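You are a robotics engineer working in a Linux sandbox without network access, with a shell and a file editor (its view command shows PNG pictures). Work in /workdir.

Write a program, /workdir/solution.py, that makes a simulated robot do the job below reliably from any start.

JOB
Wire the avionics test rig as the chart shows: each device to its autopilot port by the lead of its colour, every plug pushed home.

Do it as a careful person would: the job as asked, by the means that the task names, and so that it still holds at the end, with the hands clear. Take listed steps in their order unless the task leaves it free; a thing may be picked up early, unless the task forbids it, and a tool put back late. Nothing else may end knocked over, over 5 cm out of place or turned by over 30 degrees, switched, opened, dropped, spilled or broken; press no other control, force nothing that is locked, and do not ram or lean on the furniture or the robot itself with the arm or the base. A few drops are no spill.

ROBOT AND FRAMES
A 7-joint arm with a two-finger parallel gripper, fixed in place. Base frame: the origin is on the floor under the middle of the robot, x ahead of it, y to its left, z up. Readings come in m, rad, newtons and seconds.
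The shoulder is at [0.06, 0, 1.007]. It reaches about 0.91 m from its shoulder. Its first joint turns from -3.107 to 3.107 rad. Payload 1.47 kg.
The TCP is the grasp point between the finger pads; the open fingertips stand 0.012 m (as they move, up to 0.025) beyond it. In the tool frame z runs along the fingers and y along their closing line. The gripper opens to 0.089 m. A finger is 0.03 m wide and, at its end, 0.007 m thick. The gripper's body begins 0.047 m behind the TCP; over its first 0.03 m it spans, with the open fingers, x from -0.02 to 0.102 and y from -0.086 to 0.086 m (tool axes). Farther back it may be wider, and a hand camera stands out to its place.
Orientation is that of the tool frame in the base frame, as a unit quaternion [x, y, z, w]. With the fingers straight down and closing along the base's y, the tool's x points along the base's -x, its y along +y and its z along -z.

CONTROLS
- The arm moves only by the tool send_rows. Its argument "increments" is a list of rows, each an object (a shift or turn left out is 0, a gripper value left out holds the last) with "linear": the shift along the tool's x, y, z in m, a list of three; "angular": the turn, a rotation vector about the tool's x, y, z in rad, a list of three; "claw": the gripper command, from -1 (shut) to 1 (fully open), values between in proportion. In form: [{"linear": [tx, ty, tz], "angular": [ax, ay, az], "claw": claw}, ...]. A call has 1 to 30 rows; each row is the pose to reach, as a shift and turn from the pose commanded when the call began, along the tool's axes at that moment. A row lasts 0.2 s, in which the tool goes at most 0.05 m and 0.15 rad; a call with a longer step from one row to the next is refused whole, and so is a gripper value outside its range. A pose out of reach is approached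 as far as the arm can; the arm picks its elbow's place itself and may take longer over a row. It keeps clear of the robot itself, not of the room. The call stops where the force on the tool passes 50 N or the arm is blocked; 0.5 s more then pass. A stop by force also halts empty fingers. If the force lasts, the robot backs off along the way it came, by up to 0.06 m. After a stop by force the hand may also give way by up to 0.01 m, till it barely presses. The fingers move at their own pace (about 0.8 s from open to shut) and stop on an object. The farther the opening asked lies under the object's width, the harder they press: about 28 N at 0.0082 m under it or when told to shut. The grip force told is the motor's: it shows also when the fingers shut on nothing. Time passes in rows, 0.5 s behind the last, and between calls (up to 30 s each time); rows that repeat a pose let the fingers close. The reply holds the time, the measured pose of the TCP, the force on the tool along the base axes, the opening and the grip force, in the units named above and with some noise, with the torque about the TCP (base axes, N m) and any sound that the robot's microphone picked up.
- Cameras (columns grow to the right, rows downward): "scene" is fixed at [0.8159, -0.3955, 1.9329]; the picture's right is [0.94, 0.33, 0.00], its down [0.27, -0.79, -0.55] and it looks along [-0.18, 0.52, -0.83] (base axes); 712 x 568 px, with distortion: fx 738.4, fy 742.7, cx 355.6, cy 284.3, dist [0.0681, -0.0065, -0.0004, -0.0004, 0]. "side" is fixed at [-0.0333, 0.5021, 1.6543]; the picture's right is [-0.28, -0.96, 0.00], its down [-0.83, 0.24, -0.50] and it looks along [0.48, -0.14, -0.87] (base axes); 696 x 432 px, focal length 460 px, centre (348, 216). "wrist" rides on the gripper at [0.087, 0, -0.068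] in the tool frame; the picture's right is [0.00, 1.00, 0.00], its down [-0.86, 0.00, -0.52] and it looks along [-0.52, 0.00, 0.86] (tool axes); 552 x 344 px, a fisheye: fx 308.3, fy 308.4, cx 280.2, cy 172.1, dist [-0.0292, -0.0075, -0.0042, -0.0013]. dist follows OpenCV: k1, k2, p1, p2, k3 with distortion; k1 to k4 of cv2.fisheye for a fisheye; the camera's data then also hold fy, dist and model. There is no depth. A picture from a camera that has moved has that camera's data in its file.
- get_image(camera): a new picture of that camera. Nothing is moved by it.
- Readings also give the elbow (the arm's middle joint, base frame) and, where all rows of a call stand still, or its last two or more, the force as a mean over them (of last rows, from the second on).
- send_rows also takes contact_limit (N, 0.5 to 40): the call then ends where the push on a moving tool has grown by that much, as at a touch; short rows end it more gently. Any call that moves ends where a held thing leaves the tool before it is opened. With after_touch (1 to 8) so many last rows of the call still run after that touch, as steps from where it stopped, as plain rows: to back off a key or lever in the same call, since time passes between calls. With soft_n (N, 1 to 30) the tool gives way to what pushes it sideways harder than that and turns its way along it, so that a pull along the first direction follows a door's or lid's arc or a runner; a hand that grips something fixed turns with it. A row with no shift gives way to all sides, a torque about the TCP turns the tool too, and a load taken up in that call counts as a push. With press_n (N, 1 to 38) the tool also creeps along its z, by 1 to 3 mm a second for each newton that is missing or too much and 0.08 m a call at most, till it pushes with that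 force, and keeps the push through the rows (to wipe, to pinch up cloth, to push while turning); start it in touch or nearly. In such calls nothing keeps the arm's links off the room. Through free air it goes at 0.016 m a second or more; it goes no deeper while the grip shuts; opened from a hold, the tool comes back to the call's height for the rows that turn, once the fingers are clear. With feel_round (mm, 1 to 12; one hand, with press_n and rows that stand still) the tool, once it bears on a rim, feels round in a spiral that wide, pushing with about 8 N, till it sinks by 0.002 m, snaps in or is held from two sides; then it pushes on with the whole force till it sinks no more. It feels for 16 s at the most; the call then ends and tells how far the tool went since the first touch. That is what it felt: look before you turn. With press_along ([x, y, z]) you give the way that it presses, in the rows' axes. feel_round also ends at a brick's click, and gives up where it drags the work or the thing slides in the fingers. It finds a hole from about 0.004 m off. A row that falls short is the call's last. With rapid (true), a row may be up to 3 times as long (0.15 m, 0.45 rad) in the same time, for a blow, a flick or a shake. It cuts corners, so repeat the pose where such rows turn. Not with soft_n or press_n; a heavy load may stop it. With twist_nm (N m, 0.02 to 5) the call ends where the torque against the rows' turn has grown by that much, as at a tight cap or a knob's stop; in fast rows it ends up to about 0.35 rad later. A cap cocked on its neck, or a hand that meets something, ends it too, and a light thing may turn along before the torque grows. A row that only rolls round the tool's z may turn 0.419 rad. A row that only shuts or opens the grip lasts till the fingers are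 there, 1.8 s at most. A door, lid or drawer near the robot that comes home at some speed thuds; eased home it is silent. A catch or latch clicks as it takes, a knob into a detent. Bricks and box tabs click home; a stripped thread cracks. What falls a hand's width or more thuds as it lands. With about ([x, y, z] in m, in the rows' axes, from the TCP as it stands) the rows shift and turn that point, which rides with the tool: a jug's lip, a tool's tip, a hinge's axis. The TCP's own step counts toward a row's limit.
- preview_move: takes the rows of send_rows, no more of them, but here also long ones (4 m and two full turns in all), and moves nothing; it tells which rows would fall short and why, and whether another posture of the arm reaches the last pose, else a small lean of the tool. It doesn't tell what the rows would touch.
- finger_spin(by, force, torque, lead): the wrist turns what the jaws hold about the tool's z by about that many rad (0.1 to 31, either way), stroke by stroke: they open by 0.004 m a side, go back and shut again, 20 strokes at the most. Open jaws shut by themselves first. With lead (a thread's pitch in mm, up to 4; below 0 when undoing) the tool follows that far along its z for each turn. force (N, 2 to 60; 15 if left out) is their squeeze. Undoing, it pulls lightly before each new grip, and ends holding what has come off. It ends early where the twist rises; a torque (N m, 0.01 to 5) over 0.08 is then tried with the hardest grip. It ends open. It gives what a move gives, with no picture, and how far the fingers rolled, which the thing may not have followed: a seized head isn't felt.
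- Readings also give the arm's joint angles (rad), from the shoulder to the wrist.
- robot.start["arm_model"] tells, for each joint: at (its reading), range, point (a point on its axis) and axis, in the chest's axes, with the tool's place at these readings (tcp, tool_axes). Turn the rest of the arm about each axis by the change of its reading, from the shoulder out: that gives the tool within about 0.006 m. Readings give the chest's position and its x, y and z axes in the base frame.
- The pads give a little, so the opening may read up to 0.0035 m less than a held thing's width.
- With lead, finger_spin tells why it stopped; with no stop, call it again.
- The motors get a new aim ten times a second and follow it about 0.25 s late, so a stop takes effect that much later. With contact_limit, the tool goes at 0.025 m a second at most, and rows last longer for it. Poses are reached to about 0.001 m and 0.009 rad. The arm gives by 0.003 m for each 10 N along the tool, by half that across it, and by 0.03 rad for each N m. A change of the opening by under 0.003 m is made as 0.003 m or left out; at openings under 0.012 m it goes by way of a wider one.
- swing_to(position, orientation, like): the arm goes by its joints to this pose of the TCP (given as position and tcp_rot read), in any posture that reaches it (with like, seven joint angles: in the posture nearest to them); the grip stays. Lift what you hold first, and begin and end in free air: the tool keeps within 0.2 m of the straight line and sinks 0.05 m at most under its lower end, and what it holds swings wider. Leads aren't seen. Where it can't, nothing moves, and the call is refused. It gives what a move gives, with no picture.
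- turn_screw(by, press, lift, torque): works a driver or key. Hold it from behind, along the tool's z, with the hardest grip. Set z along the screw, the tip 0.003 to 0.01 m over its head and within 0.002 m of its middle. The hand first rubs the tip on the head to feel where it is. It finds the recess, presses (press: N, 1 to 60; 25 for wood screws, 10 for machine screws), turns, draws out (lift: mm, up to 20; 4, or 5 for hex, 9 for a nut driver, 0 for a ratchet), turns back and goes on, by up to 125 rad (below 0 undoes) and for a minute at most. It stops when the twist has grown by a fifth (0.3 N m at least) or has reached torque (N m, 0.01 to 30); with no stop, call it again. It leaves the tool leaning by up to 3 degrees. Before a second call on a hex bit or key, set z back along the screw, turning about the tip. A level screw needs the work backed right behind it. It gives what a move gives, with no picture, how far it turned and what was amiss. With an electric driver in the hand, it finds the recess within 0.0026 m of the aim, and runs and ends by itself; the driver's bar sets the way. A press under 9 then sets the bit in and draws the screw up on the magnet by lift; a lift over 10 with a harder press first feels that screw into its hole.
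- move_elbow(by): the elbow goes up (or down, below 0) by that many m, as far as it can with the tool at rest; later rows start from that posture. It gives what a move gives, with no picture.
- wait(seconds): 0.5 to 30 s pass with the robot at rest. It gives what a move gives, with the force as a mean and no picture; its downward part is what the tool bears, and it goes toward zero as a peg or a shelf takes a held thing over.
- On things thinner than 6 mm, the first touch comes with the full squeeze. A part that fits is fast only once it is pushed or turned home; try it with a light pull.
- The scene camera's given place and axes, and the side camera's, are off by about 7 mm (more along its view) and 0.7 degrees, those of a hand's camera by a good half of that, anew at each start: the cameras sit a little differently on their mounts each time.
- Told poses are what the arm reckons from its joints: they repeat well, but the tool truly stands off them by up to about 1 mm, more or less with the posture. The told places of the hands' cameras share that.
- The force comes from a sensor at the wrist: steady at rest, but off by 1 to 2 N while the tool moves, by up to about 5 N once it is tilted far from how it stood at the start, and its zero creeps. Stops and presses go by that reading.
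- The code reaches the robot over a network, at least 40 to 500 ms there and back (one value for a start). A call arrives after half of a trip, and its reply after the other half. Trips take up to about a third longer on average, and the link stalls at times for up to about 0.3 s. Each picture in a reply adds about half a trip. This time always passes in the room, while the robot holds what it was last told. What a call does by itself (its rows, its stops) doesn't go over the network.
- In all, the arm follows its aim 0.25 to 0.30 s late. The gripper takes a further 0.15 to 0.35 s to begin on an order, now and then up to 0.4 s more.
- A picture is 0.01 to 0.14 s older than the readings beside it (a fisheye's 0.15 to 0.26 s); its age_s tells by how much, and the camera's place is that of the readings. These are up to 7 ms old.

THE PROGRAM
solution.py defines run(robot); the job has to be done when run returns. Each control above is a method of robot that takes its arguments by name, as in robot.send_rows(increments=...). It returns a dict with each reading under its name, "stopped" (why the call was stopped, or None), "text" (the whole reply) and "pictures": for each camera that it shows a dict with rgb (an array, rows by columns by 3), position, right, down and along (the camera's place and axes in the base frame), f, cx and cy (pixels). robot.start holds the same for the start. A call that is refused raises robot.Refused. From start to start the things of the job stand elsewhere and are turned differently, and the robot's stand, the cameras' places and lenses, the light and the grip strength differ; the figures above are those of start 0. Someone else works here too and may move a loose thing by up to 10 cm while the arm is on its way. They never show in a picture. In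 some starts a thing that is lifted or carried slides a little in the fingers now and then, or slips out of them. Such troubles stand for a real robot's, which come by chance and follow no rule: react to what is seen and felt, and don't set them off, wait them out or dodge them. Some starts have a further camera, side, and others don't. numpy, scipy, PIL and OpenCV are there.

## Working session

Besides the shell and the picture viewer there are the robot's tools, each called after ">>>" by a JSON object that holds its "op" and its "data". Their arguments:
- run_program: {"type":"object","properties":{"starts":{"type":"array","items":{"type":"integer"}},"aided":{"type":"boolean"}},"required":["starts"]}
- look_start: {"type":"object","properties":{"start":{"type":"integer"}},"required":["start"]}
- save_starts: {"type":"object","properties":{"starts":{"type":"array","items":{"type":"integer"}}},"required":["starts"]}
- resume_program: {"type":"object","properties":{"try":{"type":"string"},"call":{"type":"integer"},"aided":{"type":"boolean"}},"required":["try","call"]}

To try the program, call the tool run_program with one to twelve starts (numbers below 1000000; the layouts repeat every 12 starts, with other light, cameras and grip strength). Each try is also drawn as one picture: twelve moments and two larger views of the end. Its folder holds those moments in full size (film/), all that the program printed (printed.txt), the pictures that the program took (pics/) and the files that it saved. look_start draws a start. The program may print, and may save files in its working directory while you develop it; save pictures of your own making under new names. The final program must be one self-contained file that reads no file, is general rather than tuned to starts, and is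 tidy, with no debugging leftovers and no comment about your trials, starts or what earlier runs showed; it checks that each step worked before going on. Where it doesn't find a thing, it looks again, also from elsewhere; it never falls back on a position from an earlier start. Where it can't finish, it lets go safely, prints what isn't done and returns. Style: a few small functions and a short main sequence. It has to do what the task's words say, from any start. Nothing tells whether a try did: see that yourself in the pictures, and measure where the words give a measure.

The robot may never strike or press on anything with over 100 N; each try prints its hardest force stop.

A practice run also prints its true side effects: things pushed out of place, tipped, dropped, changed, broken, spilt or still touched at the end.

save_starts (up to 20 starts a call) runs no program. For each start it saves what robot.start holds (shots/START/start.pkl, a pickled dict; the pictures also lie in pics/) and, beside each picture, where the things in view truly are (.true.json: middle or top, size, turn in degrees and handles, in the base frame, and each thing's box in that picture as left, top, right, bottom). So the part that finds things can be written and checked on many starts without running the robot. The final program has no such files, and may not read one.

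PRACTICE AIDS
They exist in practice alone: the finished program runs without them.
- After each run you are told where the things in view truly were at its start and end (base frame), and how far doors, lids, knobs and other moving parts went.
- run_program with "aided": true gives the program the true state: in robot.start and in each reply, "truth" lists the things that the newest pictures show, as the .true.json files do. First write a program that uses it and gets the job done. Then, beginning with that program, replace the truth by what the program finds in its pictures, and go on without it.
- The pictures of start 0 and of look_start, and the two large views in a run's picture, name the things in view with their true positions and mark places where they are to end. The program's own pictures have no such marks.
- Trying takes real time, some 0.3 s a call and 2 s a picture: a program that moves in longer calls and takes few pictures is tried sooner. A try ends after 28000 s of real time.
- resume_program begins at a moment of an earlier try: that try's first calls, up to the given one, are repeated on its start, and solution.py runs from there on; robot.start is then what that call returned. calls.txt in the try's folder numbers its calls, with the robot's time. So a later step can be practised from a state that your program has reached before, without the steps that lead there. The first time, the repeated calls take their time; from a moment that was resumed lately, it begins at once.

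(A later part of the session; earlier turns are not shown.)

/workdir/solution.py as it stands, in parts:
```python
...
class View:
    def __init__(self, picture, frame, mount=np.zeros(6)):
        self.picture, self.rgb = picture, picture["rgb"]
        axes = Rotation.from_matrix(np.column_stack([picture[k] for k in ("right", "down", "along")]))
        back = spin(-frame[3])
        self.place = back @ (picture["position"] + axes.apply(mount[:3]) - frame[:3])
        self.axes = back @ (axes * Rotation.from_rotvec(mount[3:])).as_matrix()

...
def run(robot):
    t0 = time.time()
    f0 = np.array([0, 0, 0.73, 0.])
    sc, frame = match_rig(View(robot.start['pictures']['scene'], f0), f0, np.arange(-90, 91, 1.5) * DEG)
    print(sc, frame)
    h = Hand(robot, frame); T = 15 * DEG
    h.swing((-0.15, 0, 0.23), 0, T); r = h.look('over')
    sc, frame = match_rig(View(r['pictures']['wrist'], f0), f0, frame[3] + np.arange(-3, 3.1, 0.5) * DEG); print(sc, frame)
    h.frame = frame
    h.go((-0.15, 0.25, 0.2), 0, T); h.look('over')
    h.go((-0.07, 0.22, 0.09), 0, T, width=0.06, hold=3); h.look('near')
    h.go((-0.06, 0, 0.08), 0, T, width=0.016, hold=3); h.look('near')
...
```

View /workdir/tmp/a.png

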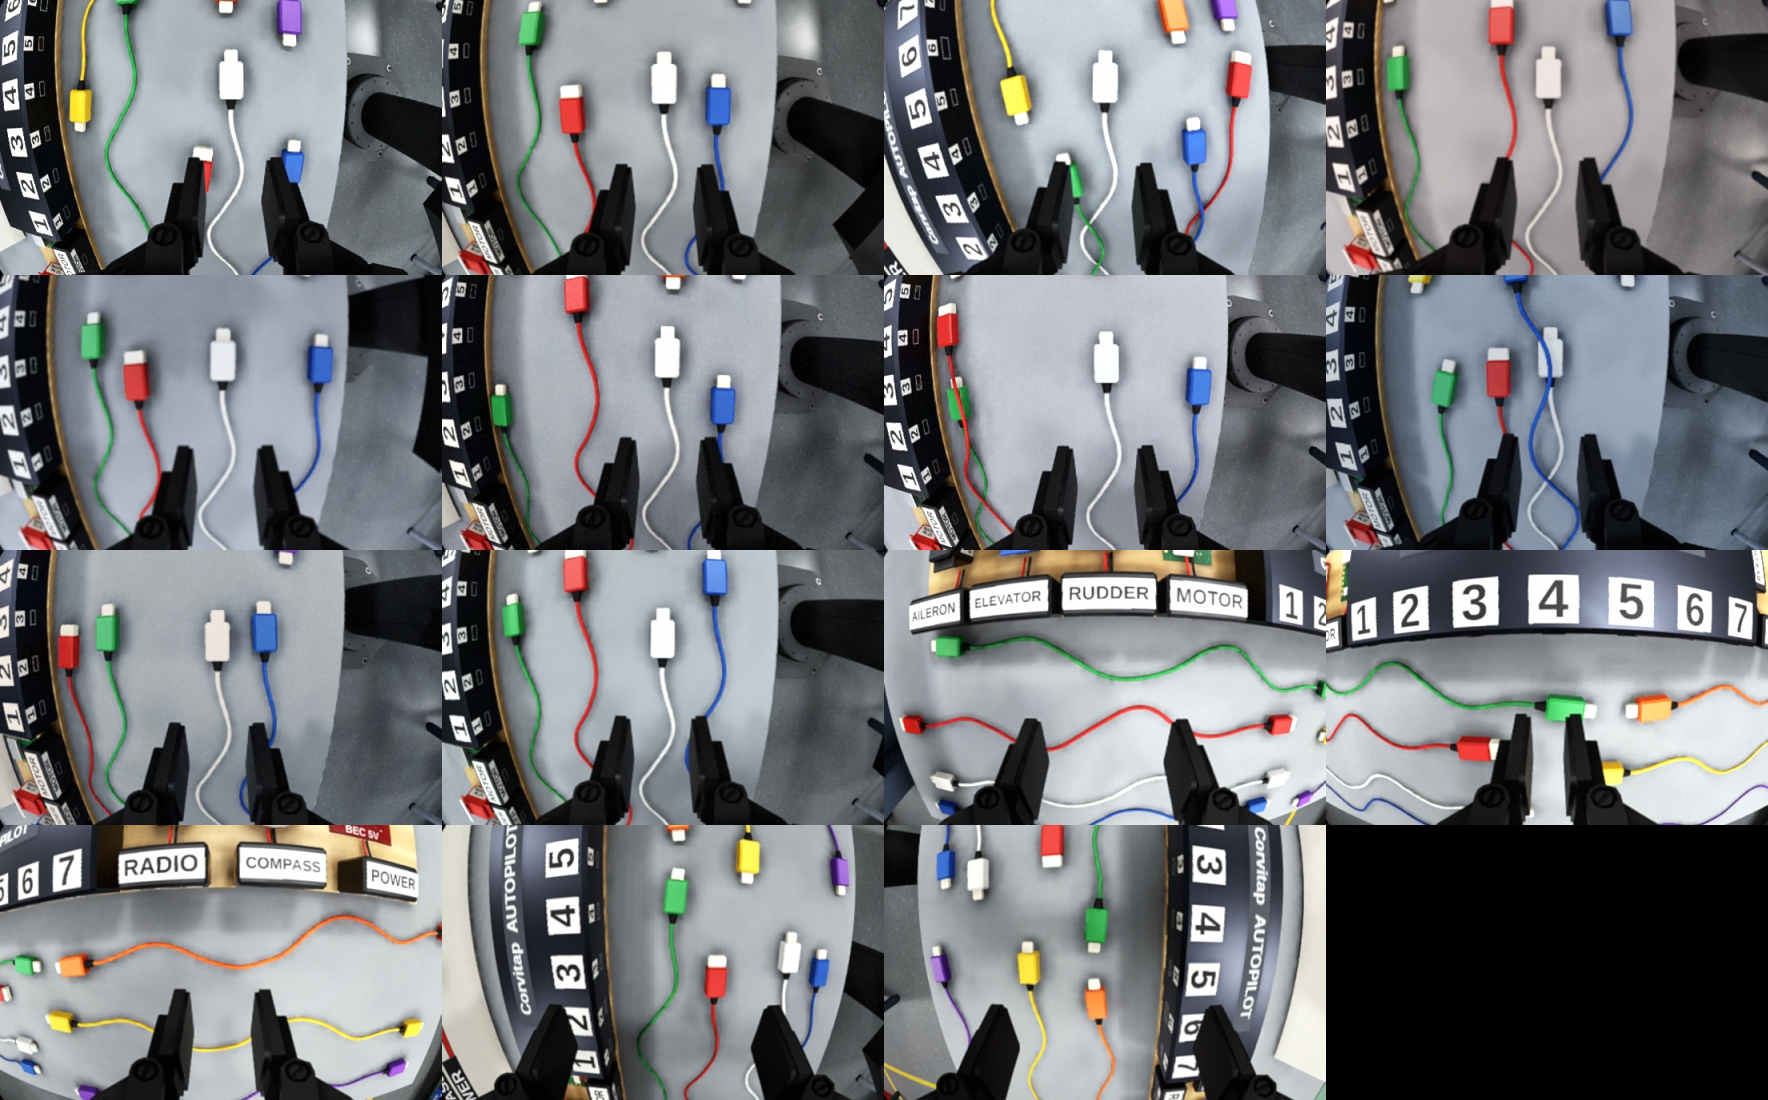

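```bash
cd /workdir; cat > dev/sol.py <<'E'
"""Wires the avionics test rig: each device to its autopilot port by the lead of its colour.

All planning is in the rig's frame: the origin is on the table under the mouth of port 4, x points
into the rig, y to the left and z up. A hand pose is (x, y, z, yaw, tilt); yaw is the way a held
plug points, and the fingers are tilted that way.
"""
from collections import namedtuple

import cv2
import numpy as np
from scipy.ndimage import gaussian_filter1d
from scipy.optimize import least_squares
from scipy.spatial.transform import Rotation

DEG = np.pi / 180
CHART = {"orange": ("AILERON", "1"), "yellow": ("ELEVATOR", "3"), "purple": ("RUDDER", "2"),
         "white": ("MOTOR", "5"), "blue": ("RADIO", "4"), "green": ("COMPASS", "7"), "red": ("POWER", "6")}
HUES = {"red": 358, "orange": 24, "yellow": 54, "green": 138, "blue": 215, "purple": 275}

# The rig, the leads and the fingers, in m.
DEVICES = {"AILERON": 0.33, "ELEVATOR": 0.275, "RUDDER": 0.22, "MOTOR": 0.165,
           "RADIO": -0.165, "COMPASS": -0.23, "POWER": -0.305}
PORTS = {str(n): 0.036 * (4 - n) for n in range(1, 8)}
SOCKETS = {**DEVICES, **PORTS}
LABELS = [((0.0125, y, 0.0503), (0.0083, 0.024)) for y in DEVICES.values()] + \
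         [((0.0168, y, 0.0553), (0.0115, 0.0115)) for y in PORTS.values()]
RIG_BOXES = [((-0.005, -0.385, 0), (0.2, 0.385, 0.009)), ((-0.001, -0.335, 0), (0.2, 0.36, 0.057))]
TABLE_HEIGHT, HOLE_HEIGHT, WORK_DEPTH = 0.73, 0.0307, 0.235
PLUG_AXIS, TIP_LENGTH = 0.0065, 0.009
FINGER_LENGTH, FINGER_HALF_WIDTH, FULL_OPENING = 0.025, 0.015, 0.0889
TILT = 15 * DEG

Plug = namedtuple("Plug", "colour x y yaw score")
Grip = namedtuple("Grip", "colour tilt ahead above")


class Failed(Exception):
    """A step did not work."""


def heading(yaw):
    return np.array([np.cos(yaw), np.sin(yaw), 0.0])


def spin(yaw):
    return Rotation.from_euler("z", yaw).as_matrix()


def wrap(angle):
    return (angle + np.pi) % (2 * np.pi) - np.pi


def grid(xs, ys, z):
    return np.stack(np.broadcast_arrays(xs[:, None], ys[None, :], z), -1)


def plug_size(colour):
    """Half the length and half the width of a plug's body."""
    return (0.014, 0.009) if colour == "red" else (0.013, 0.008)


# ---------------------------------------------------------------- seeing

class View:
    """A picture with its camera placed in the rig's frame (x, y, z, yaw in the base frame)."""

    def __init__(self, picture, frame, mount=np.zeros(6)):
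        self.picture = picture
        axes = Rotation.from_matrix(np.column_stack([picture[k] for k in ("right", "down", "along")]))
        self.place = spin(-frame[3]) @ (picture["position"] + axes.apply(mount[:3]) - frame[:3])
        self.axes = spin(-frame[3]) @ (axes * Rotation.from_rotvec(mount[3:])).as_matrix()

    def project(self, points):
        p, q = self.picture, (np.asarray(points) - self.place) @ self.axes
        k = p.get("dist", np.zeros(5))
        off = np.hypot(q[..., 0], q[..., 1]) + 1e-12
        angle = np.minimum(np.arctan2(off, q[..., 2]), 1.3)
        if p.get("model") == "fisheye":
            radius = angle * np.polyval([k[3], k[2], k[1], k[0], 1], angle ** 2)
        else:
            r = np.tan(np.minimum(angle, 1.0))
            radius = r * np.polyval([k[4], k[1], k[0], 1], r ** 2)
        return q[..., :2] * (radius / off)[..., None] * (p["f"], p.get("fy", p["f"])) + (p["cx"], p["cy"])

    def sample(self, points):
        """The colours at a grid of points, and which of the points are in the picture."""
        rgb, uv = self.picture["rgb"], self.project(points).astype(np.float32)
        inside = ((uv > 1) & (uv < np.array(rgb.shape[1::-1]) - 2)).all(-1)
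        return cv2.remap(rgb.astype(np.float32), uv[..., 0], uv[..., 1], cv2.INTER_LINEAR), inside

    def hidden(self, points, boxes):
        """Which points lie in or behind one of the boxes."""
        hit, ray = np.zeros(points.shape[:-1], bool), points - self.place + 1e-9
        for box in boxes:
            a, b = ((np.array(corner) - self.place) / ray for corner in box)
            hit |= np.minimum(a, b).max(-1) < np.minimum(np.maximum(a, b).min(-1), 1)
        return hit


def match_rig(picture, frame, yaws, xs, ys, step=0.003):
    """Searches for the row of white labels; gives how well it matches, and the rig's frame."""
    fine = grid(np.arange(-0.009, 0.045, 0.001), np.arange(-0.345, 0.366, 0.001), 0)
    white, known = np.zeros(fine.shape[:2]), abs(fine[..., 1]) < 0.13
    for centre, half in LABELS:
        gap = abs(fine[..., :2] - centre[:2]) - half
        white[gap.max(-1) < 0] = 1
        known |= (gap[..., 1] < 0.005) & (fine[..., 0] < 0.026)
    pattern, known = (cv2.resize(np.float32(a), None, fx=0.001 / step, fy=0.001 / step, interpolation=cv2.INTER_AREA)
                      for a in ((white - white[known].mean()) * known, known))
    view, best = View(picture, frame), (0, frame)
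    for yaw in yaws:
        points = grid(np.arange(*xs, step), np.arange(*ys, step), 0.052) @ spin(yaw).T
        flat = view.sample(points)[0].min(2)
        mean, square = (cv2.matchTemplate(a, known, cv2.TM_CCORR) / known.sum() for a in (flat, flat ** 2))
        score = cv2.matchTemplate(flat, pattern, cv2.TM_CCORR) / np.sqrt(
            (square - mean ** 2 + 200) * known.sum() * (pattern ** 2).sum())
        at = np.unravel_index(score.argmax(), score.shape)
        if score[at] > best[0]:
            origin = points[at] + spin(yaw) @ (0.008, 0.344, -0.052)
            best = (score[at], np.r_[frame[:3] + spin(frame[3]) @ origin, frame[3] + yaw])
    return best


def find_label(view, centre, half, slack, step=0.0002):
    """The pixel of a label's middle, from its four edges; None where it is not plainly seen."""
    spans = [np.arange(-h - slack - 0.002, h + slack + 0.002, step) for h in half]
    rgb, inside = view.sample(grid(*spans, 0) + centre)
    ray = view.place - centre
    if not inside.all() or ray[2] / (ray @ ray) < 2.5:
        return None
    found, shifts = np.array(centre), np.arange(-slack, slack, 0.00005)
    for axis in (0, 1):
        band = np.compress(abs(spans[1 - axis]) < 0.8 * half[1 - axis], rgb.min(2), 1 - axis)
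        profile = np.percentile(band, 80, 1 - axis)
        slope = gaussian_filter1d(profile / profile.max(), 3, order=1) / step
        rise, fall = (side * np.interp(shifts - side * half[axis], spans[axis], slope) for side in (1, -1))
        best = np.argmax(rise + fall)
        if min(rise[best], fall[best]) < 100 or best in (0, len(shifts) - 1):
            return None
        found[axis] += shifts[best]
    return view.project(found)


def fit_rig(pictures, frame, mount, spread, slack):
    """Refines the rig's frame and the camera's mount, within their spread, so that the labels fit."""
    start = state = np.r_[frame, mount]
    for slack in (slack, 0.002):
        seen = []
        for picture in pictures:
            view = View(picture, state[:4], state[4:])
            pairs = [(centre, find_label(view, centre, half, slack)) for centre, half in LABELS]
            pairs = [pair for pair in pairs if pair[1] is not None]
            if pairs:
                seen.append((picture, *map(np.array, zip(*pairs))))
        if sum(len(pixels) for _, _, pixels in seen) < 2 * len(pictures):
            raise Failed("the rig's labels are not where they were")

        def misfit(change):
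            s = start + change * spread
            errors = [View(picture, s[:4], s[4:]).project(centres) - pixels for picture, centres, pixels in seen]
            return np.r_[np.concatenate(errors).ravel() / 0.4, change]

        state = start + least_squares(misfit, (state - start) / spread, loss="soft_l1").x * spread
    return state[:4], state[4:]


def lead_maps(view, points, boxes):
    """For a grid of points: how much each looks like each lead's colour, like black, and is seen at all."""
    rgb, seen = view.sample(points)
    seen &= ~view.hidden(points, boxes)
    table = np.percentile(rgb[seen & (points[..., 0] > -WORK_DEPTH)], 60, axis=0).astype(np.float32)
    hue, saturation, value = cv2.split(cv2.cvtColor(rgb / table, cv2.COLOR_RGB2HSV))
    vivid = np.clip((saturation - 0.2) / 0.2, 0, 1) * (value > 0.4) * seen
    nearest = np.argmin([abs(wrap((hue - h) * DEG)) for h in HUES.values()], 0)
    maps = {colour: vivid * (nearest == n) for n, colour in enumerate(HUES)}
    grey = np.where(seen, (rgb / table).min(2) * table.mean(), table.mean())
    ground = cv2.medianBlur(np.uint8(grey.clip(0, 255)), 61).astype(np.float32)
    headroom = np.minimum(0.25 * ground, 0.7 * (255 * table.mean() / table.max() - ground)).clip(5)
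    maps["white"] = np.clip((grey - ground) / headroom, 0, 1) * (saturation < 0.2) * (value > 0.9)
    maps["black"] = np.clip((0.65 - value) / 0.35, 0, 1) * seen
    maps["seen"] = seen
    return maps


def plug_pattern(colour, yaw):
    """Weights for the maps of a plug's colour, white and black: its body, pale tip and black strain relief."""
    span = np.arange(-30, 31) * 0.001
    u, v, _ = np.moveaxis(grid(span, span, 0) @ spin(yaw), -1, 0)
    length, width = plug_size(colour)

    def patch(back, front, side):
        return np.clip(np.minimum(np.minimum(u - back, front - u), side - abs(v)) / 0.001 + 0.5, 0, 1)

    body, tip = patch(-length, length, width), patch(length, length + TIP_LENGTH, 0.005)
    relief = patch(-length - 0.006, -length, 0.003)
    around = patch(-length - 0.005, length + 0.005, width + 0.005) - body
    if colour == "white":
        around *= 1 - tip
    own = body / body.sum() - 0.8 * around / around.sum()
    ends = tip / tip.sum(), relief / relief.sum()
    return np.float32(np.dstack([own, 0.25 * ends[0], 0.4 * (ends[1] - ends[0])]))


def find_plugs(maps, points, colour):
    """The plugs of one colour in the maps, the plainest first."""
    layers = np.pad(np.float32(np.dstack([maps[colour], maps["white"], maps["black"]])), ((38, 38), (38, 38), (0, 0)))
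    yaws = np.arange(-180, 180, 4) * DEG
    patterns = [plug_pattern(colour, yaw) for yaw in yaws]
    mass, plugs = cv2.GaussianBlur(np.float32(maps[colour]), (0, 0), 5), []
    for _ in range(12):
        i, j = np.unravel_index(mass.argmax(), mass.shape)
        if mass[i, j] < 0.35:
            break
        scores = np.array([cv2.matchTemplate(layers[i:i + 77, j:j + 77], p, cv2.TM_CCORR) for p in patterns])
        n, di, dj = np.unravel_index(scores.argmax(), scores.shape)
        x, y = points[i, j, :2] + (np.array([di, dj]) - 8) * 0.001
        plugs.append(Plug(colour, x, y, yaws[n], scores.max()))
        cv2.circle(mass, (int(j), int(i)), 16, 0, -1)
    return distinct(plugs)


def distinct(plugs):
    kept = []
    for plug in sorted(plugs, key=lambda p: -p.score):
        if plug.score > 0.55 and all(np.hypot(plug.x - k.x, plug.y - k.y) > 0.02 for k in kept):
            kept.append(plug)
    return kept


def obstacles(seated):
    """Boxes round the rig and the plugs that are in it."""
    return RIG_BOXES + [((-0.036, SOCKETS[s] - 0.011, 0.022), (0, SOCKETS[s] + 0.011, 0.039)) for s in seated]


# ---------------------------------------------------------------- moving

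class Hand:
    """Moves the tool through poses given in the rig's frame."""

    def __init__(self, robot, frame):
        self.robot, self.frame, self.mount = robot, frame, np.zeros(6)
        self.shoulder = np.array(robot.start["chest position"]) + (0.06, 0, 0)
        self.aim = None
        self.read(robot.start)

    def read(self, reply, aim=None):
        """Takes in a reply, and keeps track of the pose that the arm was last told."""
        self.reply = reply
        position, turn = np.array(reply["position"]), Rotation.from_quat(reply["tcp_rot"])
        self.aim = position, turn
        if aim and not reply["stopped"] and np.linalg.norm(position - aim[0]) < 0.0015:
            self.aim = 0.7 * aim[0] + 0.3 * position, aim[1] * Rotation.from_rotvec(0.3 * (aim[1].inv() * turn).as_rotvec())
        return reply

    def to_base(self, pose):
        return (self.frame[:3] + spin(self.frame[3]) @ pose[:3],
                Rotation.from_euler("ZXY", [self.frame[3] + pose[3], np.pi, pose[4]]))

    def bearing(self, pose):
        x, y, _ = self.to_base(pose)[0] - self.shoulder
        return np.arctan2(y, x)

    def unwound(self, pose):
        """The same pose, with its yaw inside the range of the wrist."""
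        ahead = self.bearing(pose) - self.frame[3]
        return np.r_[pose[:3], ahead + wrap(pose[3] - ahead), pose[4]]

    @property
    def pose(self):
        x, y, z = (spin(-self.frame[3]) @ Rotation.from_quat(self.reply["tcp_rot"]).as_matrix()).T
        place = spin(-self.frame[3]) @ (self.reply["position"] - self.frame[:3])
        return self.unwound(np.r_[place, np.arctan2(y[0], -y[1]), np.arctan2(x[2], -z[2])])

    def stretch(self, pose):
        """How far the wrist's centre would be from the shoulder; the arm gives 0.649 m."""
        position, turn = self.to_base(pose)
        along = turn.apply((0, 0, 1))
        arm = position - 0.247 * along - self.shoulder
        return np.hypot(arm @ along, np.linalg.norm(np.cross(arm, along)) - 0.076)

    def swing(self, pose):
        """Goes to a pose in free air, with the elbow up."""
        position, turn = self.to_base(pose)
        bearing = self.bearing(pose)
        like = [bearing, 0.1, 0, 2.1, 0, 0.8, wrap(bearing - self.frame[3] - pose[3])]
        self.read(self.robot.swing_to(position=position.tolist(), orientation=turn.as_quat().tolist(), like=like))

    def go(self, *poses, opening=None, step=0.04, rest=0, **limits):
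        """Goes straight from pose to pose; tells whether it was stopped on the way."""
        path = [self.pose]
        for pose in map(self.unwound, poses):
            gap = pose - path[-1]
            count = int(max(np.linalg.norm(gap[:3]) / step, np.linalg.norm(gap[3:]) / 0.13)) + 1
            path += list(np.linspace(path[-1], pose, count + 1)[1:])
        path = [self.to_base(pose) for pose in path[1:] + path[-1:] * rest]
        claw = {} if opening is None else {"claw": 2 * opening / FULL_OPENING - 1}
        for first in range(0, len(path), 30):
            part, back = path[first:first + 30], self.aim[1].inv()
            rows = [{"linear": back.apply(position - self.aim[0]).tolist(),
                     "angular": (back * turn).as_rotvec().tolist(), **claw} for position, turn in part]
            if self.read(self.robot.send_rows(increments=rows, **limits), part[-1])["stopped"]:
                return True
        return False

    def shift(self, x=0.0, y=0.0, z=0.0, **options):
        return self.go(self.pose + (x, y, z, 0, 0), **options)

    def jaws(self, opening):
        row = {"claw": 2 * opening / FULL_OPENING - 1}
        return self.read(self.robot.send_rows(increments=[row]), self.aim)["gripper_width"]

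    def picture(self):
        return self.robot.get_image(camera="wrist")["pictures"]["wrist"]

    def look(self):
        return View(self.picture(), self.frame, self.mount)


def finger_reach(tilt):
    """How far the fingers' ends stand ahead of the TCP, and under it."""
    return (FINGER_LENGTH * np.sin(tilt) + FINGER_HALF_WIDTH * np.cos(tilt),
            FINGER_LENGTH * np.cos(tilt) + FINGER_HALF_WIDTH * np.sin(tilt))


# ---------------------------------------------------------------- the job

def locate_rig(robot):
    """Finds the rig in a fixed camera's picture, then measures it, and the hand camera's mount, from near by."""
    table = np.array([0, 0, TABLE_HEIGHT, 0])
    score, frame = match_rig(robot.start["pictures"]["scene"], table, np.arange(-90, 91, 1.5) * DEG, (0.25, 1), (-0.8, 0.8))
    hand = Hand(robot, frame)
    hand.swing(np.array([-0.07, 0, 0.26, 0, TILT]))
    hand.go(hand.pose, opening=FULL_OPENING, rest=1)
    pictures = [hand.picture()]
    score, frame = match_rig(pictures[0], frame, np.arange(-3, 3.1, 0.5) * DEG, (-0.06, 0.1), (-0.4, 0.42), 0.002)
    hand.frame, _ = fit_rig(pictures, frame, hand.mount, np.r_[[0.01] * 4, [1e-6] * 6], 0.005)
    for pose in ((-0.06, 0.22, 0.09, 0, TILT), (-0.04, 0.1, 0.11, -90 * DEG, TILT), (-0.06, 0, 0.09, 0, 0),
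                 (-0.06, 0, 0.09, 0, 35 * DEG), (-0.04, -0.1, 0.11, 90 * DEG, TILT), (-0.07, -0.2, 0.09, 0, 25 * DEG)):
        hand.go(pose, rest=2)
        pictures.append(hand.picture())
    spread = np.r_[[0.01] * 4, [0.004] * 3, [0.007] * 3]
    for slack in (0.007, 0.004):
        hand.frame, hand.mount = fit_rig(pictures, hand.frame, hand.mount, spread, slack)
    return hand


def survey(hand, seated, colours):
    """Looks over the table from above; gives the loose plugs of these colours."""
    found = {colour: [] for colour in colours}
    for y in sorted((-0.2, 0.2), key=lambda y: abs(y - hand.pose[1])):
        hand.go((-0.135, y, 0.27, 0, TILT), opening=FULL_OPENING, rest=2)
        points = grid(np.arange(-0.25, 0.06, 0.001), y + np.arange(-0.29, 0.29, 0.001), PLUG_AXIS)
        maps = lead_maps(hand.look(), points, obstacles(seated))
        for colour in colours:
            found[colour] += find_plugs(maps, points, colour)
    return {colour: distinct(plugs) for colour, plugs in found.items()}


def choose(loose, seated):
    """The next plug and its socket: a begun lead is finished, else the lead nearest to the rig is begun."""
    options = []
    for colour, plugs in loose.items():
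        sockets = sorted((s for s in CHART[colour] if s not in seated), key=SOCKETS.get)
        plugs = sorted(plugs[:len(sockets)], key=lambda p: p.y)
        if plugs:
            end = 0 if np.mean([p.y for p in plugs]) > np.mean([SOCKETS[s] for s in sockets]) else -1
            options.append((len(sockets) - plugs[end].x + (len(plugs) < len(sockets)), plugs[end], sockets[end]))
    if not options:
        raise Failed("no loose plug is in sight")
    return min(options)[1:]


def inspect(hand, plug, seated):
    """Looks at a plug from straight above; gives its pose and the maps round it."""
    place = np.array([plug.x, plug.y, 0.09]) - 0.06 * heading(plug.yaw)
    hand.go((*place, plug.yaw, TILT), opening=0.06, rest=2)
    span = np.arange(-0.11, 0.11, 0.001)
    points = grid(plug.x + span, plug.y + span, PLUG_AXIS)
    maps = lead_maps(hand.look(), points, obstacles(seated))
    near = [p for p in find_plugs(maps, points, plug.colour) if np.hypot(p.x - plug.x, p.y - plug.y) < 0.025]
    if not near:
        raise Failed(f"the {plug.colour} plug has moved")
    return near[0], maps, points


def draw_out(hand, plug):
    """Slides a plug that lies too near the rig for a finger away from it, under the shut fingertips."""
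    over = np.array([min(plug.x, -0.019), plug.y, 0.07, 0, 0])
    hand.go(over + (0, 0, 0.03, 0, 0), over, over - (0, 0, 0.025, 0, 0), opening=0)
    hand.shift(z=-0.015, step=0.002, contact_limit=3)
    hand.shift(z=-0.0015)
    hand.shift(x=-0.04, step=0.008)
    hand.shift(z=0.07)


def grasp(hand, plug, socket):
    """Takes a plug by its sides, with its front standing clear of the fingers."""
    for tilt in np.arange(TILT, 36 * DEG, 2.5 * DEG):
        front, under = finger_reach(tilt)
        ahead = front + 0.004
        place = np.array([plug.x, plug.y, under]) + (plug_size(plug.colour)[0] - ahead) * heading(plug.yaw)
        pose = np.r_[place, plug.yaw, tilt]
        if max(hand.stretch(pose), hand.stretch((-ahead, SOCKETS[socket], under + HOLE_HEIGHT, 0, tilt))) < 0.635:
            break
    width = 2 * plug_size(plug.colour)[1]
    hand.go(pose + (0, 0, 0.06, 0, 0), opening=width + 0.011, rest=2)
    hand.go(pose + (0, 0, 0.018, 0, 0))
    hand.go(pose - (0, 0, 0.006, 0, 0), step=0.003, contact_limit=3)
    hand.shift(z=0.001)
    held = hand.jaws(0)
    if abs(held - width) > 0.0015:
        raise Failed(f"the {plug.colour} plug is not held by its sides")
    return Grip(plug.colour, tilt, ahead, hand.pose[2] - PLUG_AXIS)


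def carry(hand, grip, socket, seated):
    """Draws the lead along the table, clear of the finished ones, and brings the plug before its socket."""
    x, y, _, yaw, tilt = hand.pose
    goal, height, lane = SOCKETS[socket], grip.above + 0.05, np.clip(x, -0.19, -0.08)
    far = goal
    if not seated.intersection(CHART[grip.colour]) and socket in DEVICES and \
            any(SOCKETS[s] * goal < 0 for s in seated if s in DEVICES):
        far = np.sign(goal) * 0.36
    hand.go((x, y, grip.above + 0.02, yaw, tilt), (lane, y, height, yaw, tilt), step=0.015)
    before = np.array([-grip.ahead - TIP_LENGTH - 0.012, goal, grip.above + HOLE_HEIGHT, 0, tilt])
    if hand.go((lane, far, height, yaw if far != goal else yaw / 2, tilt), (min(lane, -0.08), goal, height, 0, tilt),
               step=0.01, contact_limit=6):
        raise Failed(f"the {grip.colour} lead is caught")
    hand.go(before + (0, 0, 0.015, 0, 0), before, step=0.015, rest=2)


def insert(hand, grip, socket):
    """Pushes the held plug home, trying round the measured place till it goes in."""
    if hand.reply["gripper_width"] < 0.01:
        raise Failed(f"the {grip.colour} plug has slipped out")
    frame, _ = fit_rig([hand.picture()], hand.frame, hand.mount, np.r_[[0.002] * 3, [1e-6] * 7], 0.004)
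    touch = np.r_[spin(-frame[3]) @ (frame - hand.frame)[:3], 0, 0]
    touch += (-grip.ahead - TIP_LENGTH, SOCKETS[socket], grip.above + HOLE_HEIGHT, 0, grip.tilt)
    for y, z in ((0, 0), (0, 1.5), (0, -1.5), (1.5, 0), (-1.5, 0), (0, 3), (0, -3)):
        aim = touch + (0, y / 1000, z / 1000, 0, 0)
        hand.go(aim - (0.004, 0, 0, 0, 0), step=0.01)
        for force in (14, 24, 34):
            hand.go(aim + (0.012 + force / 2500, 0, 0, 0, 0), step=0.002, contact_limit=force)
            depth = hand.pose[0] - touch[0]
            if "snap" in str(hand.reply.get("heard")):
                return
            if depth < 0.002:
                break
    hand.go(touch - (0.012, 0, 0, 0, 0), step=0.01)
    raise Failed(f"the {grip.colour} plug does not go into {socket}")


def let_go(hand):
    """Opens the fingers a little and lifts them clear."""
    hand.jaws(max(hand.reply["gripper_width"], 0.016) + 0.008)
    hand.shift(z=0.07, step=0.02)


def put_down(hand):
    """Lays a held plug on the table, away from the rig."""
    x, y, z, yaw, tilt = hand.pose
    under = finger_reach(tilt)[1]
    if z > under + 0.012 and 0.005 < hand.reply["gripper_width"] < 0.022:
        hand.go((min(x, -0.12), y, z, yaw, tilt), step=0.015)
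        hand.shift(z=under - z - 0.005, step=0.004, contact_limit=3)
    let_go(hand)


def run(robot):
    hand, seated, failures = locate_rig(robot), set(), 0
    while len(seated) < len(SOCKETS) and failures < 6:
        try:
            colours = [colour for colour, sockets in CHART.items() if not seated.issuperset(sockets)]
            plug, socket = choose(survey(hand, seated, colours), seated)
            plug, maps, points = inspect(hand, plug, seated)
            if plug.x > -0.028 and abs(plug.y) < 0.38:
                draw_out(hand, plug)
                failures += 0.3
                continue
            grip = grasp(hand, plug, socket)
            carry(hand, grip, socket, seated)
            insert(hand, grip, socket)
            let_go(hand)
            seated.add(socket)
        except Failed as trouble:
            print(trouble)
            failures += 1
            put_down(hand)
    survey(hand, seated, [])
    print("Not done:", [s for s in SOCKETS if s not in seated])
E
cat > dev/hook.py <<'E'


# ======== dev logging ========
import pickle as _pk, traceback as _tb, time as _tm, copy as _cp
_LOG = []
_HAND = [None]
class _Robot:
    def __init__(s, r): s._r = r; s.start = r.start; s.Refused = r.Refused; s.n = 0
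    def __getattr__(s, name):
        f = getattr(s._r, name)
        def call(**kw):
            try:
                rep = f(**kw)
            except Exception as e:
                _LOG.append(('refused', name, kw, str(e))); raise
            s.n += 1
            h = _HAND[0]
            _LOG.append(('call', name, {k: v for k, v in kw.items() if k != 'increments'}, {k: v for k, v in rep.items() if k != 'text'},
                         None if h is None else (h.frame.copy(), h.mount.copy()), s.n))
            return rep
        return call
def _small(a):
    if isinstance(a, (Hand, View, _Robot)): return None
    if isinstance(a, np.ndarray): return a.copy() if a.size < 100 else None
    if isinstance(a, dict): return None if ('rgb' in a or 'seen' in a) else {k: _small(v) for k, v in a.items()}
    if hasattr(a, '_fields'): return {k: _small(v) for k, v in a._asdict().items()}
    if isinstance(a, (list, tuple)): return [_small(x) for x in a]
    return _cp.copy(a)
def _trace(name):
    f = globals().get(name)
    if f is None: return
    def g(*a, **k):
        _LOG.append(('in', name, _small(a)))
        try: r = f(*a, **k)
        except Exception as e:
            _LOG.append(('err', name, str(e))); raise
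        _LOG.append(('out', name, _small(r))); return r
    globals()[name] = g
for _n in 'match_rig fit_rig locate_rig survey choose inspect draw_out grasp carry insert let_go put_down plan_grasp check_seated held_plug relocate read_chart'.split(): _trace(_n)
_init = Hand.__init__
def _i(s, *a, **k): _init(s, *a, **k); _HAND[0] = s
Hand.__init__ = _i
_run = run
def run(robot):
    t0 = _tm.time()
    try: _run(_Robot(robot))
    except Exception: print(_tb.format_exc()[-900:])
    finally:
        _pk.dump(_LOG, open('log.pkl', 'wb'))
        print('real', round(_tm.time() - t0))
E
cat dev/sol.py dev/hook.py > solution.py
cat > dev/t6.py <<'E'
import sys,pickle,time; sys.path.insert(0,'dev')
from sol import *
np.set_printoptions(precision=4,suppress=True,linewidth=150)
st=pickle.load(open('shots/0/start.pkl','rb')); print([k for k in st]); print(st['chest position'], st['arm_model']['point'][:2])
for s in (1,10,11):
    f,log=pickle.load(open(f'runs/006_start{s}/log.pkl','rb'))
    pics=[r['pictures']['wrist'] for t,r in log if t in('near','turn')]
    sc,fr=match_rig(pickle.load(open(f'shots/{s}/start.pkl','rb'))['pictures']['scene'],np.array([0,0,.73,0]),np.arange(-90,91,1.5)*DEG,(0.25,1),(-.8,.8))
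    print(s,sc,fr,f)
    m=np.zeros(6)
    sc,fr=match_rig(pics[1],fr,np.arange(-3,3.1,.5)*DEG,(-.06,.1),(-.4,.42),.002); print(sc,fr)
    for sl in (.007,.004):
        t=time.time(); fr,m=fit_rig(pics,fr,m,np.r_[[0.01]*4,[0.004]*3,[0.007]*3],sl); print(fr,m,time.time()-t)
    for t,r in log:
        if t in('over','hover'):
            v=View(r['pictures']['wrist'],fr,m)
            pts=grid(np.arange(-.25,.06,.001),v.place[1]+np.arange(-.29,.29,.001),PLUG_AXIS) if t=='over' else grid(v.place[0]+np.arange(-.11,.11,.001),v.place[1]+np.arange(-.11,.11,.001),PLUG_AXIS)
            t0=time.time(); maps=lead_maps(v,pts,RIG_BOXES); out=[]
            for c in CHART:
                for p in find_plugs(maps,pts,c):
                    tr=[x for x in r['truth'] if x['name']==c+' plug']; e=''
                    if tr:
                        q=[spin(-fr[3])@(x['centre']-fr[:3]) for x in tr]; k=np.argmin([np.hypot(a[0]-p.x,a[1]-p.y) for a in q])
                        d=spin(-p.yaw)@(np.array([p.x,p.y,0])-q[k]); e='[%.0f %.0f %.0f]'%(d[0]*1e3+1,d[1]*1e3,wrap(p.yaw+fr[3]-(tr[k]['yaw']+90)*DEG)/DEG)
                    out.append('%s %.2f%s'%(c[0],p.score,e))
            print(t,'%.1fs'%(time.time()-t0),*out)
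E
python3 dev/t6.py
```

```text
['stopped', 'text', 'time_s', 'position', 'tcp_rot', 'wrist_force', 'torque', 'gripper_width', 'finger_force', 'joint angles', 'elbow', 'chest position', 'chest axes', 'pictures', 'arm_model']
[-0.0, -0.0001, 1.0071] [[0.06, 0.0, 0.0], [0.06, 0.0, 0.0]]
1 0.67877716 [0.594  0.3606 0.73   0.7854] [0.5991 0.3406 0.73   0.7767]
0.18907067 [0.5994 0.3379 0.73   0.7767]
[0.5984 0.3353 0.7328 0.7827] [ 0.0007  0.0026  0.0005 -0.0028  0.0032 -0.0038] 1.1834120750427246
[0.5985 0.3354 0.7334 0.783 ] [ 0.0008  0.0027 -0.     -0.0027  0.0032 -0.0036] 0.8752915859222412
over 6.0s o 1.22[-2 -2 1] o 0.60[36 -5 -159] y 1.24[-1 -1 1] y 0.56[36 1 -179] p 1.29[-1 -1 2] w 1.45[-0 1 -2] w 1.09[205 -81 2] w 0.95[28 -109 158] w 0.87[-8 114 6] w 0.80[-128 -48 -146] w 0.76[-91 6 54] w 0.56[125 -57 -6] b 1.34[0 1 -3] b 0.63[35 0 173] g 1.48 r 1.49 r 0.58
over 3.0s p 0.58[2 -10 82] w 1.46[1 -1 2] w 1.42[2 1 -2] w 1.07[-44 -70 2] w 1.01[-62 73 -178] w 0.91[18 -112 162] w 0.71[-52 -56 -110] w 0.65[28 68 -174] b 1.38[2 -1 1] b 1.32[3 1 -3] b 0.67[34 10 169] g 1.45 g 1.43 r 1.51 r 1.44 r 0.63
over 5.3s o 1.32[3 1 1] o 1.29[0 -3 -3] o 0.74[34 -3 -163] o 0.67[32 2 173] y 1.33[2 2 1] y 1.24[1 -2 1] y 0.78[111 100 -87] y 0.75[-152 100 -87] y 0.66[-53 100 -87] y 0.66[46 100 -87] y 0.66[-87 100 -87] y 0.66[79 100 -87] y 0.66[-108 100 -87] p 1.32[2 2 -2] p 1.31[2 -1 2] w 1.22[-109 75 -178] w 0.95[79 -68 -2] w 0.93[-108 503 -86] w 0.84[23 113 6] w 0.83[183 -140 18] w 0.81[96 105 6] w 0.79[-373 332 -146] w 0.66[1 1 2] g 1.11
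hover 3.0s y 1.27[-1 -2 -3] y 0.68[35 3 173] p 1.48[-1 -1 2] w 0.92[114 -133 -10] w 0.86[-155 -89 130] w 0.84[160 58 -30] w 0.74[63 -73 -2]
hover 3.0s y 1.26[-4 -2 1] y 0.64[38 5 173] p 1.46[-3 -1 -2] w 1.09[0 5 -2] w 1.06[60 129 -82] w 0.95[48 -132 2] w 0.83[-117 18 -170] w 0.55[-90 5 146]
hover 2.8s w 1.50[0 1 2] w 1.11[66 -85 -94] w 0.91[42 -102 -2] w 0.82[-51 -2 22] w 0.78[-20 76 154] w 0.67[-60 58 98] b 1.40[0 1 1] g 1.46 g 0.64 r 1.45
hover 2.8s y 0.90[0 2 -147] p 0.93[1 0 150] w 1.49[-1 1 2] w 1.08[10 -74 -42] w 0.97[-29 70 150] w 0.93[-109 16 138] w 0.66[66 31 66] b 1.26[1 0 1] g 1.37 g 0.66 r 1.36
10 0.66460294 [ 0.4391 -0.4349  0.73   -0.7854] [ 0.4412 -0.4158  0.73   -0.7854]
0.27102658 [ 0.4419 -0.4151  0.73   -0.7854]
[ 0.4397 -0.42    0.7317 -0.7855] [ 0.0039 -0.0019 -0.0011 -0.0018  0.0012  0.0001] 0.8388209342956543
[ 0.4397 -0.4199  0.7324 -0.7861] [ 0.0037 -0.0014 -0.0017  0.0001  0.0023  0.0002] 0.6480987071990967
over 5.4s o 1.33[-1 2 -2] o 0.60[34 -9 -162] y 1.28[-2 3 -1] p 1.32[-0 4 1] w 1.44[-1 -3 -2] w 0.91[-26 95 2] w 0.91[147 81 6] w 0.73[195 49 -166] w 0.70[-245 -29 150] w 0.68[-100 83 -10] w 0.66[-34 -100 174] w 0.65[-68 -104 174] b 1.26[-1 -3 -1] b 0.60[34 5 175] g 1.45 r 1.51 r 0.60
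over 4.2s o 0.64[-0 5 -14] p 0.96[-5 4 1] w 1.50[1 3 2] w 1.42[4 -2 -2] w 1.03[58 -76 154] w 0.87[-69 58 -46] w 0.82[-23 -89 178] w 0.72[33 96 2] w 0.68[188 66 -170] w 0.64[-95 96 -2] b 1.30[5 -4 -1] b 1.27[2 4 3] b 0.69[34 -1 175] b 0.64[30 4 171] g 1.42 g 1.35 r 1.39 r 0.63 r 0.62
over 3.6s o 1.29[3 -2 -2] o 1.28[1 3 -2] o 0.65[32 -8 -162] y 1.29[2 -3 2] y 1.19[2 4 3] y 0.78[161 120 -78] y 0.69[-28 118 -78] y 0.69[-52 118 -78] y 0.68[72 119 -78] y 0.68[30 119 -78] y 0.68[-72 118 -78] y 0.68[-2 118 -78] y 0.67[95 119 -78] p 1.31[3 -4 -3] p 1.28[5 4 5] w 1.04[-422 -138 150] w 0.99[163 24 26] w 0.89[412 -74 -2] w 0.86[-401 -235 138] w 0.82[158 -198 30] w 0.79[-359 388 -142] w 0.70[-64 -104 174] w 0.63[43 95 2]
hover 2.1s y 1.23[-3 0 -1] y 0.64[37 1 175] p 1.47[-1 2 1] w 0.99[-12 -116 46] w 0.88[-144 74 174] w 0.76[-129 -122 114] w 0.73[22 -107 18] w 0.60[34 -163 78]
hover 2.2s y 0.85[-3 -4 3] p 1.42[-2 2 1] w 1.10[2 1 -2] w 1.04[-113 -25 166] w 0.91[122 -4 -14] w 0.91[-20 -94 30] w 0.73[-58 -128 90] b 1.30[1 -2 3]
hover 1.7s w 1.49[0 -1 2] w 0.84[61 -70 154] w 0.65[-34 -85 -30] w 0.59[-91 -57 26] w 0.56[91 19 58] b 1.42[1 -2 -1] g 1.31
hover 2.1s o 0.79[2 5 -82] p 1.00[-1 3 1] w 1.45[-2 -1 2] w 1.02[-84 -11 70] w 0.94[62 -70 154] w 0.93[-21 57 14] w 0.72[90 19 58] w 0.63[-40 -110 162] b 1.32[-0 -2 -1] g 1.16
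11 0.76862985 [ 0.672 -0.039  0.73   0.   ] [ 0.6568 -0.0297  0.73   -0.0087]
0.30792305 [ 0.658 -0.031  0.73   0.   ]
[ 0.6587 -0.0345  0.7249  0.0026] [ 0.0018 -0.0017  0.0015 -0.0089  0.0085 -0.0004] 0.8833465576171875
[ 0.6587 -0.0345  0.7227  0.0026] [ 0.0018 -0.0025  0.0036 -0.0102  0.0089 -0.0003] 0.6925954818725586
over 4.8s o 1.24[-0 2 -1] o 0.60[35 -2 179] y 1.28[-1 2 0] y 0.61[35 -1 176] p 1.27[-1 2 0] w 1.46[-1 -2 -1] w 0.97[221 -128 11] w 0.71[-259 110 -173] w 0.67[-29 83 147] w 0.60[-67 -105 179] w 0.57[-230 -150 171] b 1.36[0 -2 -2] g 1.44 r 1.50
over 3.5s o 0.65[5 -3 87] w 1.49[2 3 -1] w 1.40[4 -2 -1] w 0.85[-3 -101 -157] w 0.61[-57 62 107] w 0.59[-139 -112 -5] w 0.56[-60 -99 -177] b 1.33[2 3 2] b 1.32[5 -2 -2] b 0.65[30 2 174] g 1.42 g 1.39 r 1.51 r 1.47 r 0.62
over 5.2s o 1.31[2 -1 -1] o 1.26[2 2 -1] o 0.67[33 0 175] y 1.31[0 -1 0] y 1.25[2 2 0] y 0.75[203 100 -92] y 0.74[-43 101 -88] y 0.65[46 99 -92] y 0.64[127 100 -92] y 0.64[19 99 -92] y 0.64[155 100 -92] y 0.64[-25 98 -92] p 1.38[4 -2 -4] p 1.34[3 2 4] w 1.06[-501 98 -177] w 1.02[-154 -19 143] w 1.02[349 -300 31] w 0.97[482 -98 3] w 0.87[89 506 -85] w 0.82[209 -178 23] w 0.81[-434 -48 163] w 0.57[-78 -95 -173] b 0.97[-4 -3 2] g 0.92 r 1.15
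hover 2.0s o 1.34[1 -1 -1] o 0.65[34 1 175] p 1.48[-0 0 0] w 0.89[207 -18 -37] w 0.87[193 91 -33] w 0.82[-167 -146 123] w 0.79[49 -127 31] w 0.68[-157 -91 147]
hover 2.0s o 1.31[-0 -0 -1] p 1.47[-1 0 0] w 1.11[-163 -25 171] w 0.82[142 -59 -25] w 0.75[180 24 -17] w 0.74[-80 -39 95] w 0.72[30 -116 31] w 0.56[-124 -15 151] b 0.79[1 -1 2] r 1.32
hover 1.0s w 1.52[-0 -1 -1] b 1.42[1 -1 -2] r 1.40
hover 2.2s o 0.77[1 1 -5] y 1.03[-1 -5 -168] w 1.43[-3 -0 -1] w 0.80[-54 62 119] w 0.77[46 -53 -73] b 1.39[1 -1 -2] r 1.44
```

```bash
cd /workdir; python3 - <<'E'
s=open('dev/sol.py').read()
s=s.replace('''    grey = np.where(seen, (rgb / table).min(2) * table.mean(), table.mean())
    ground = cv2.medianBlur(np.uint8(grey.clip(0, 255)), 61).astype(np.float32)
    headroom = np.minimum(0.25 * ground, 0.7 * (255 * table.mean() / table.max() - ground)).clip(5)
    maps["white"] = np.clip((grey - ground) / headroom, 0, 1) * (saturation < 0.2) * (value > 0.9)
''','''    grey = np.where(seen & (value > 0.7) & (saturation < 0.2), 100 * (rgb / table).min(2), 100)
    ground = cv2.medianBlur(np.uint8(grey.clip(0, 255)), 61).astype(np.float32)
    headroom = np.clip(0.7 * (25500 / table.max() - ground), 4, 25)
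    maps["white"] = np.clip((grey - ground) / headroom, 0, 1) * (grey != 100) * (value > 0.9)
''')
s=s.replace("from collections import namedtuple\n","from collections import namedtuple\nfrom functools import lru_cache\n")
s=s.replace("def plug_pattern(","@lru_cache(None)\ndef plug_pattern(")
s=s.replace('''        cv2.circle(mass, (int(j), int(i)), 16, 0, -1)
''','''        cv2.circle(mass, (int(j), int(i)), 20, 0, -1)
''')
s=s.replace("plug.score > 0.55","plug.score > 0.8")
open('dev/sol.py','w').write(s)
E
python3 dev/t6.py | grep -v '^\[' | cut -c1-220; cat dev/sol.py dev/hook.py > solution.py
```

```text
1 0.67877716 [0.594  0.3606 0.73   0.7854] [0.5991 0.3406 0.73   0.7767]
0.18907067 [0.5994 0.3379 0.73   0.7767]
over 4.0s o 1.21[-2 -2 1] y 1.24[-1 -1 1] p 1.29[-1 -1 2] w 1.45[-0 1 -2] b 1.33[0 1 -3] g 1.46 r 1.48
over 2.3s w 1.42[2 1 -2] w 1.09[0 0 2] w 0.95[-49 -65 6] b 1.32[3 1 -3] b 1.27[2 -1 1] g 1.44 g 1.42 r 1.51 r 1.30
over 2.7s o 1.29[3 1 1] o 1.27[0 -3 -3] y 1.33[2 2 1] y 1.23[1 -2 1] p 1.32[2 2 -2] p 1.29[2 -1 2] g 1.08
hover 1.0s y 1.25[-1 -0 -7] p 1.47[-1 -1 -2]
hover 1.4s y 1.26[-4 -2 1] p 1.37[-3 -1 -2] w 1.09[0 5 -2]
hover 1.4s w 1.50[0 1 2] w 0.83[49 -99 -6] b 1.40[0 1 1] g 1.45 r 1.44
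hover 1.6s y 0.90[0 2 -147] p 0.93[1 0 150] w 1.47[-1 1 2] b 1.25[1 0 1] g 1.36 r 1.36
10 0.66460294 [ 0.4391 -0.4349  0.73   -0.7854] [ 0.4412 -0.4158  0.73   -0.7854]
0.27102658 [ 0.4419 -0.4151  0.73   -0.7854]
over 3.4s o 1.31[-1 2 -2] y 1.28[-2 3 -1] p 1.31[-0 4 1] w 1.38[-1 -3 -2] b 1.22[-1 -3 -1] g 1.41 r 1.46
over 2.0s p 0.97[-5 4 1] w 1.46[1 3 2] w 1.42[4 -2 -2] b 1.31[5 -4 -1] b 1.20[2 4 3] g 1.41 g 1.33 r 1.37
over 2.0s o 1.29[3 -2 -2] o 1.26[1 3 -2] y 1.29[2 -3 2] y 1.19[2 4 3] p 1.31[3 -4 -3] p 1.29[5 4 5]
hover 0.9s y 1.22[-3 0 -1] p 1.44[-1 2 1]
hover 1.0s y 0.85[-3 -4 3] p 1.40[-2 2 1] w 1.10[2 1 -2] b 1.30[1 -2 3]
hover 0.7s w 1.46[0 -1 2] b 1.41[1 -2 -1] g 1.29
hover 1.0s p 1.00[-1 3 1] w 1.25[-2 -1 2] b 1.31[-0 -2 -1] g 1.13
11 0.76862985 [ 0.672 -0.039  0.73   0.   ] [ 0.6568 -0.0297  0.73   -0.0087]
0.30792305 [ 0.658 -0.031  0.73   0.   ]
over 3.6s o 1.24[-0 2 -1] y 1.27[-1 2 0] p 1.27[-1 2 0] w 1.46[-1 -2 -1] b 1.36[0 -2 -2] g 1.39 r 1.50
over 1.6s w 1.45[2 3 -1] w 1.40[4 -2 -1] b 1.32[5 -2 -2] b 1.30[2 3 2] g 1.37 g 1.35 r 1.51 r 1.47
over 4.2s o 1.31[2 -1 -1] o 1.25[2 2 -1] y 1.31[0 -1 0] y 1.23[2 2 0] p 1.36[3 -2 -4] p 1.34[3 2 4] b 0.97[-4 -3 2] g 0.86 r 1.15
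hover 1.0s o 1.34[1 -1 -1] p 1.48[-0 0 0]
hover 1.3s o 1.31[-0 -0 -1] p 1.43[-1 0 0] r 1.32
hover 0.5s w 1.52[-0 -1 -1] b 1.42[1 -1 -2] r 1.40
hover 1.1s y 1.03[-1 -5 -168] w 1.44[-3 -0 -1] b 1.39[0 -1 -2] r 1.44
```

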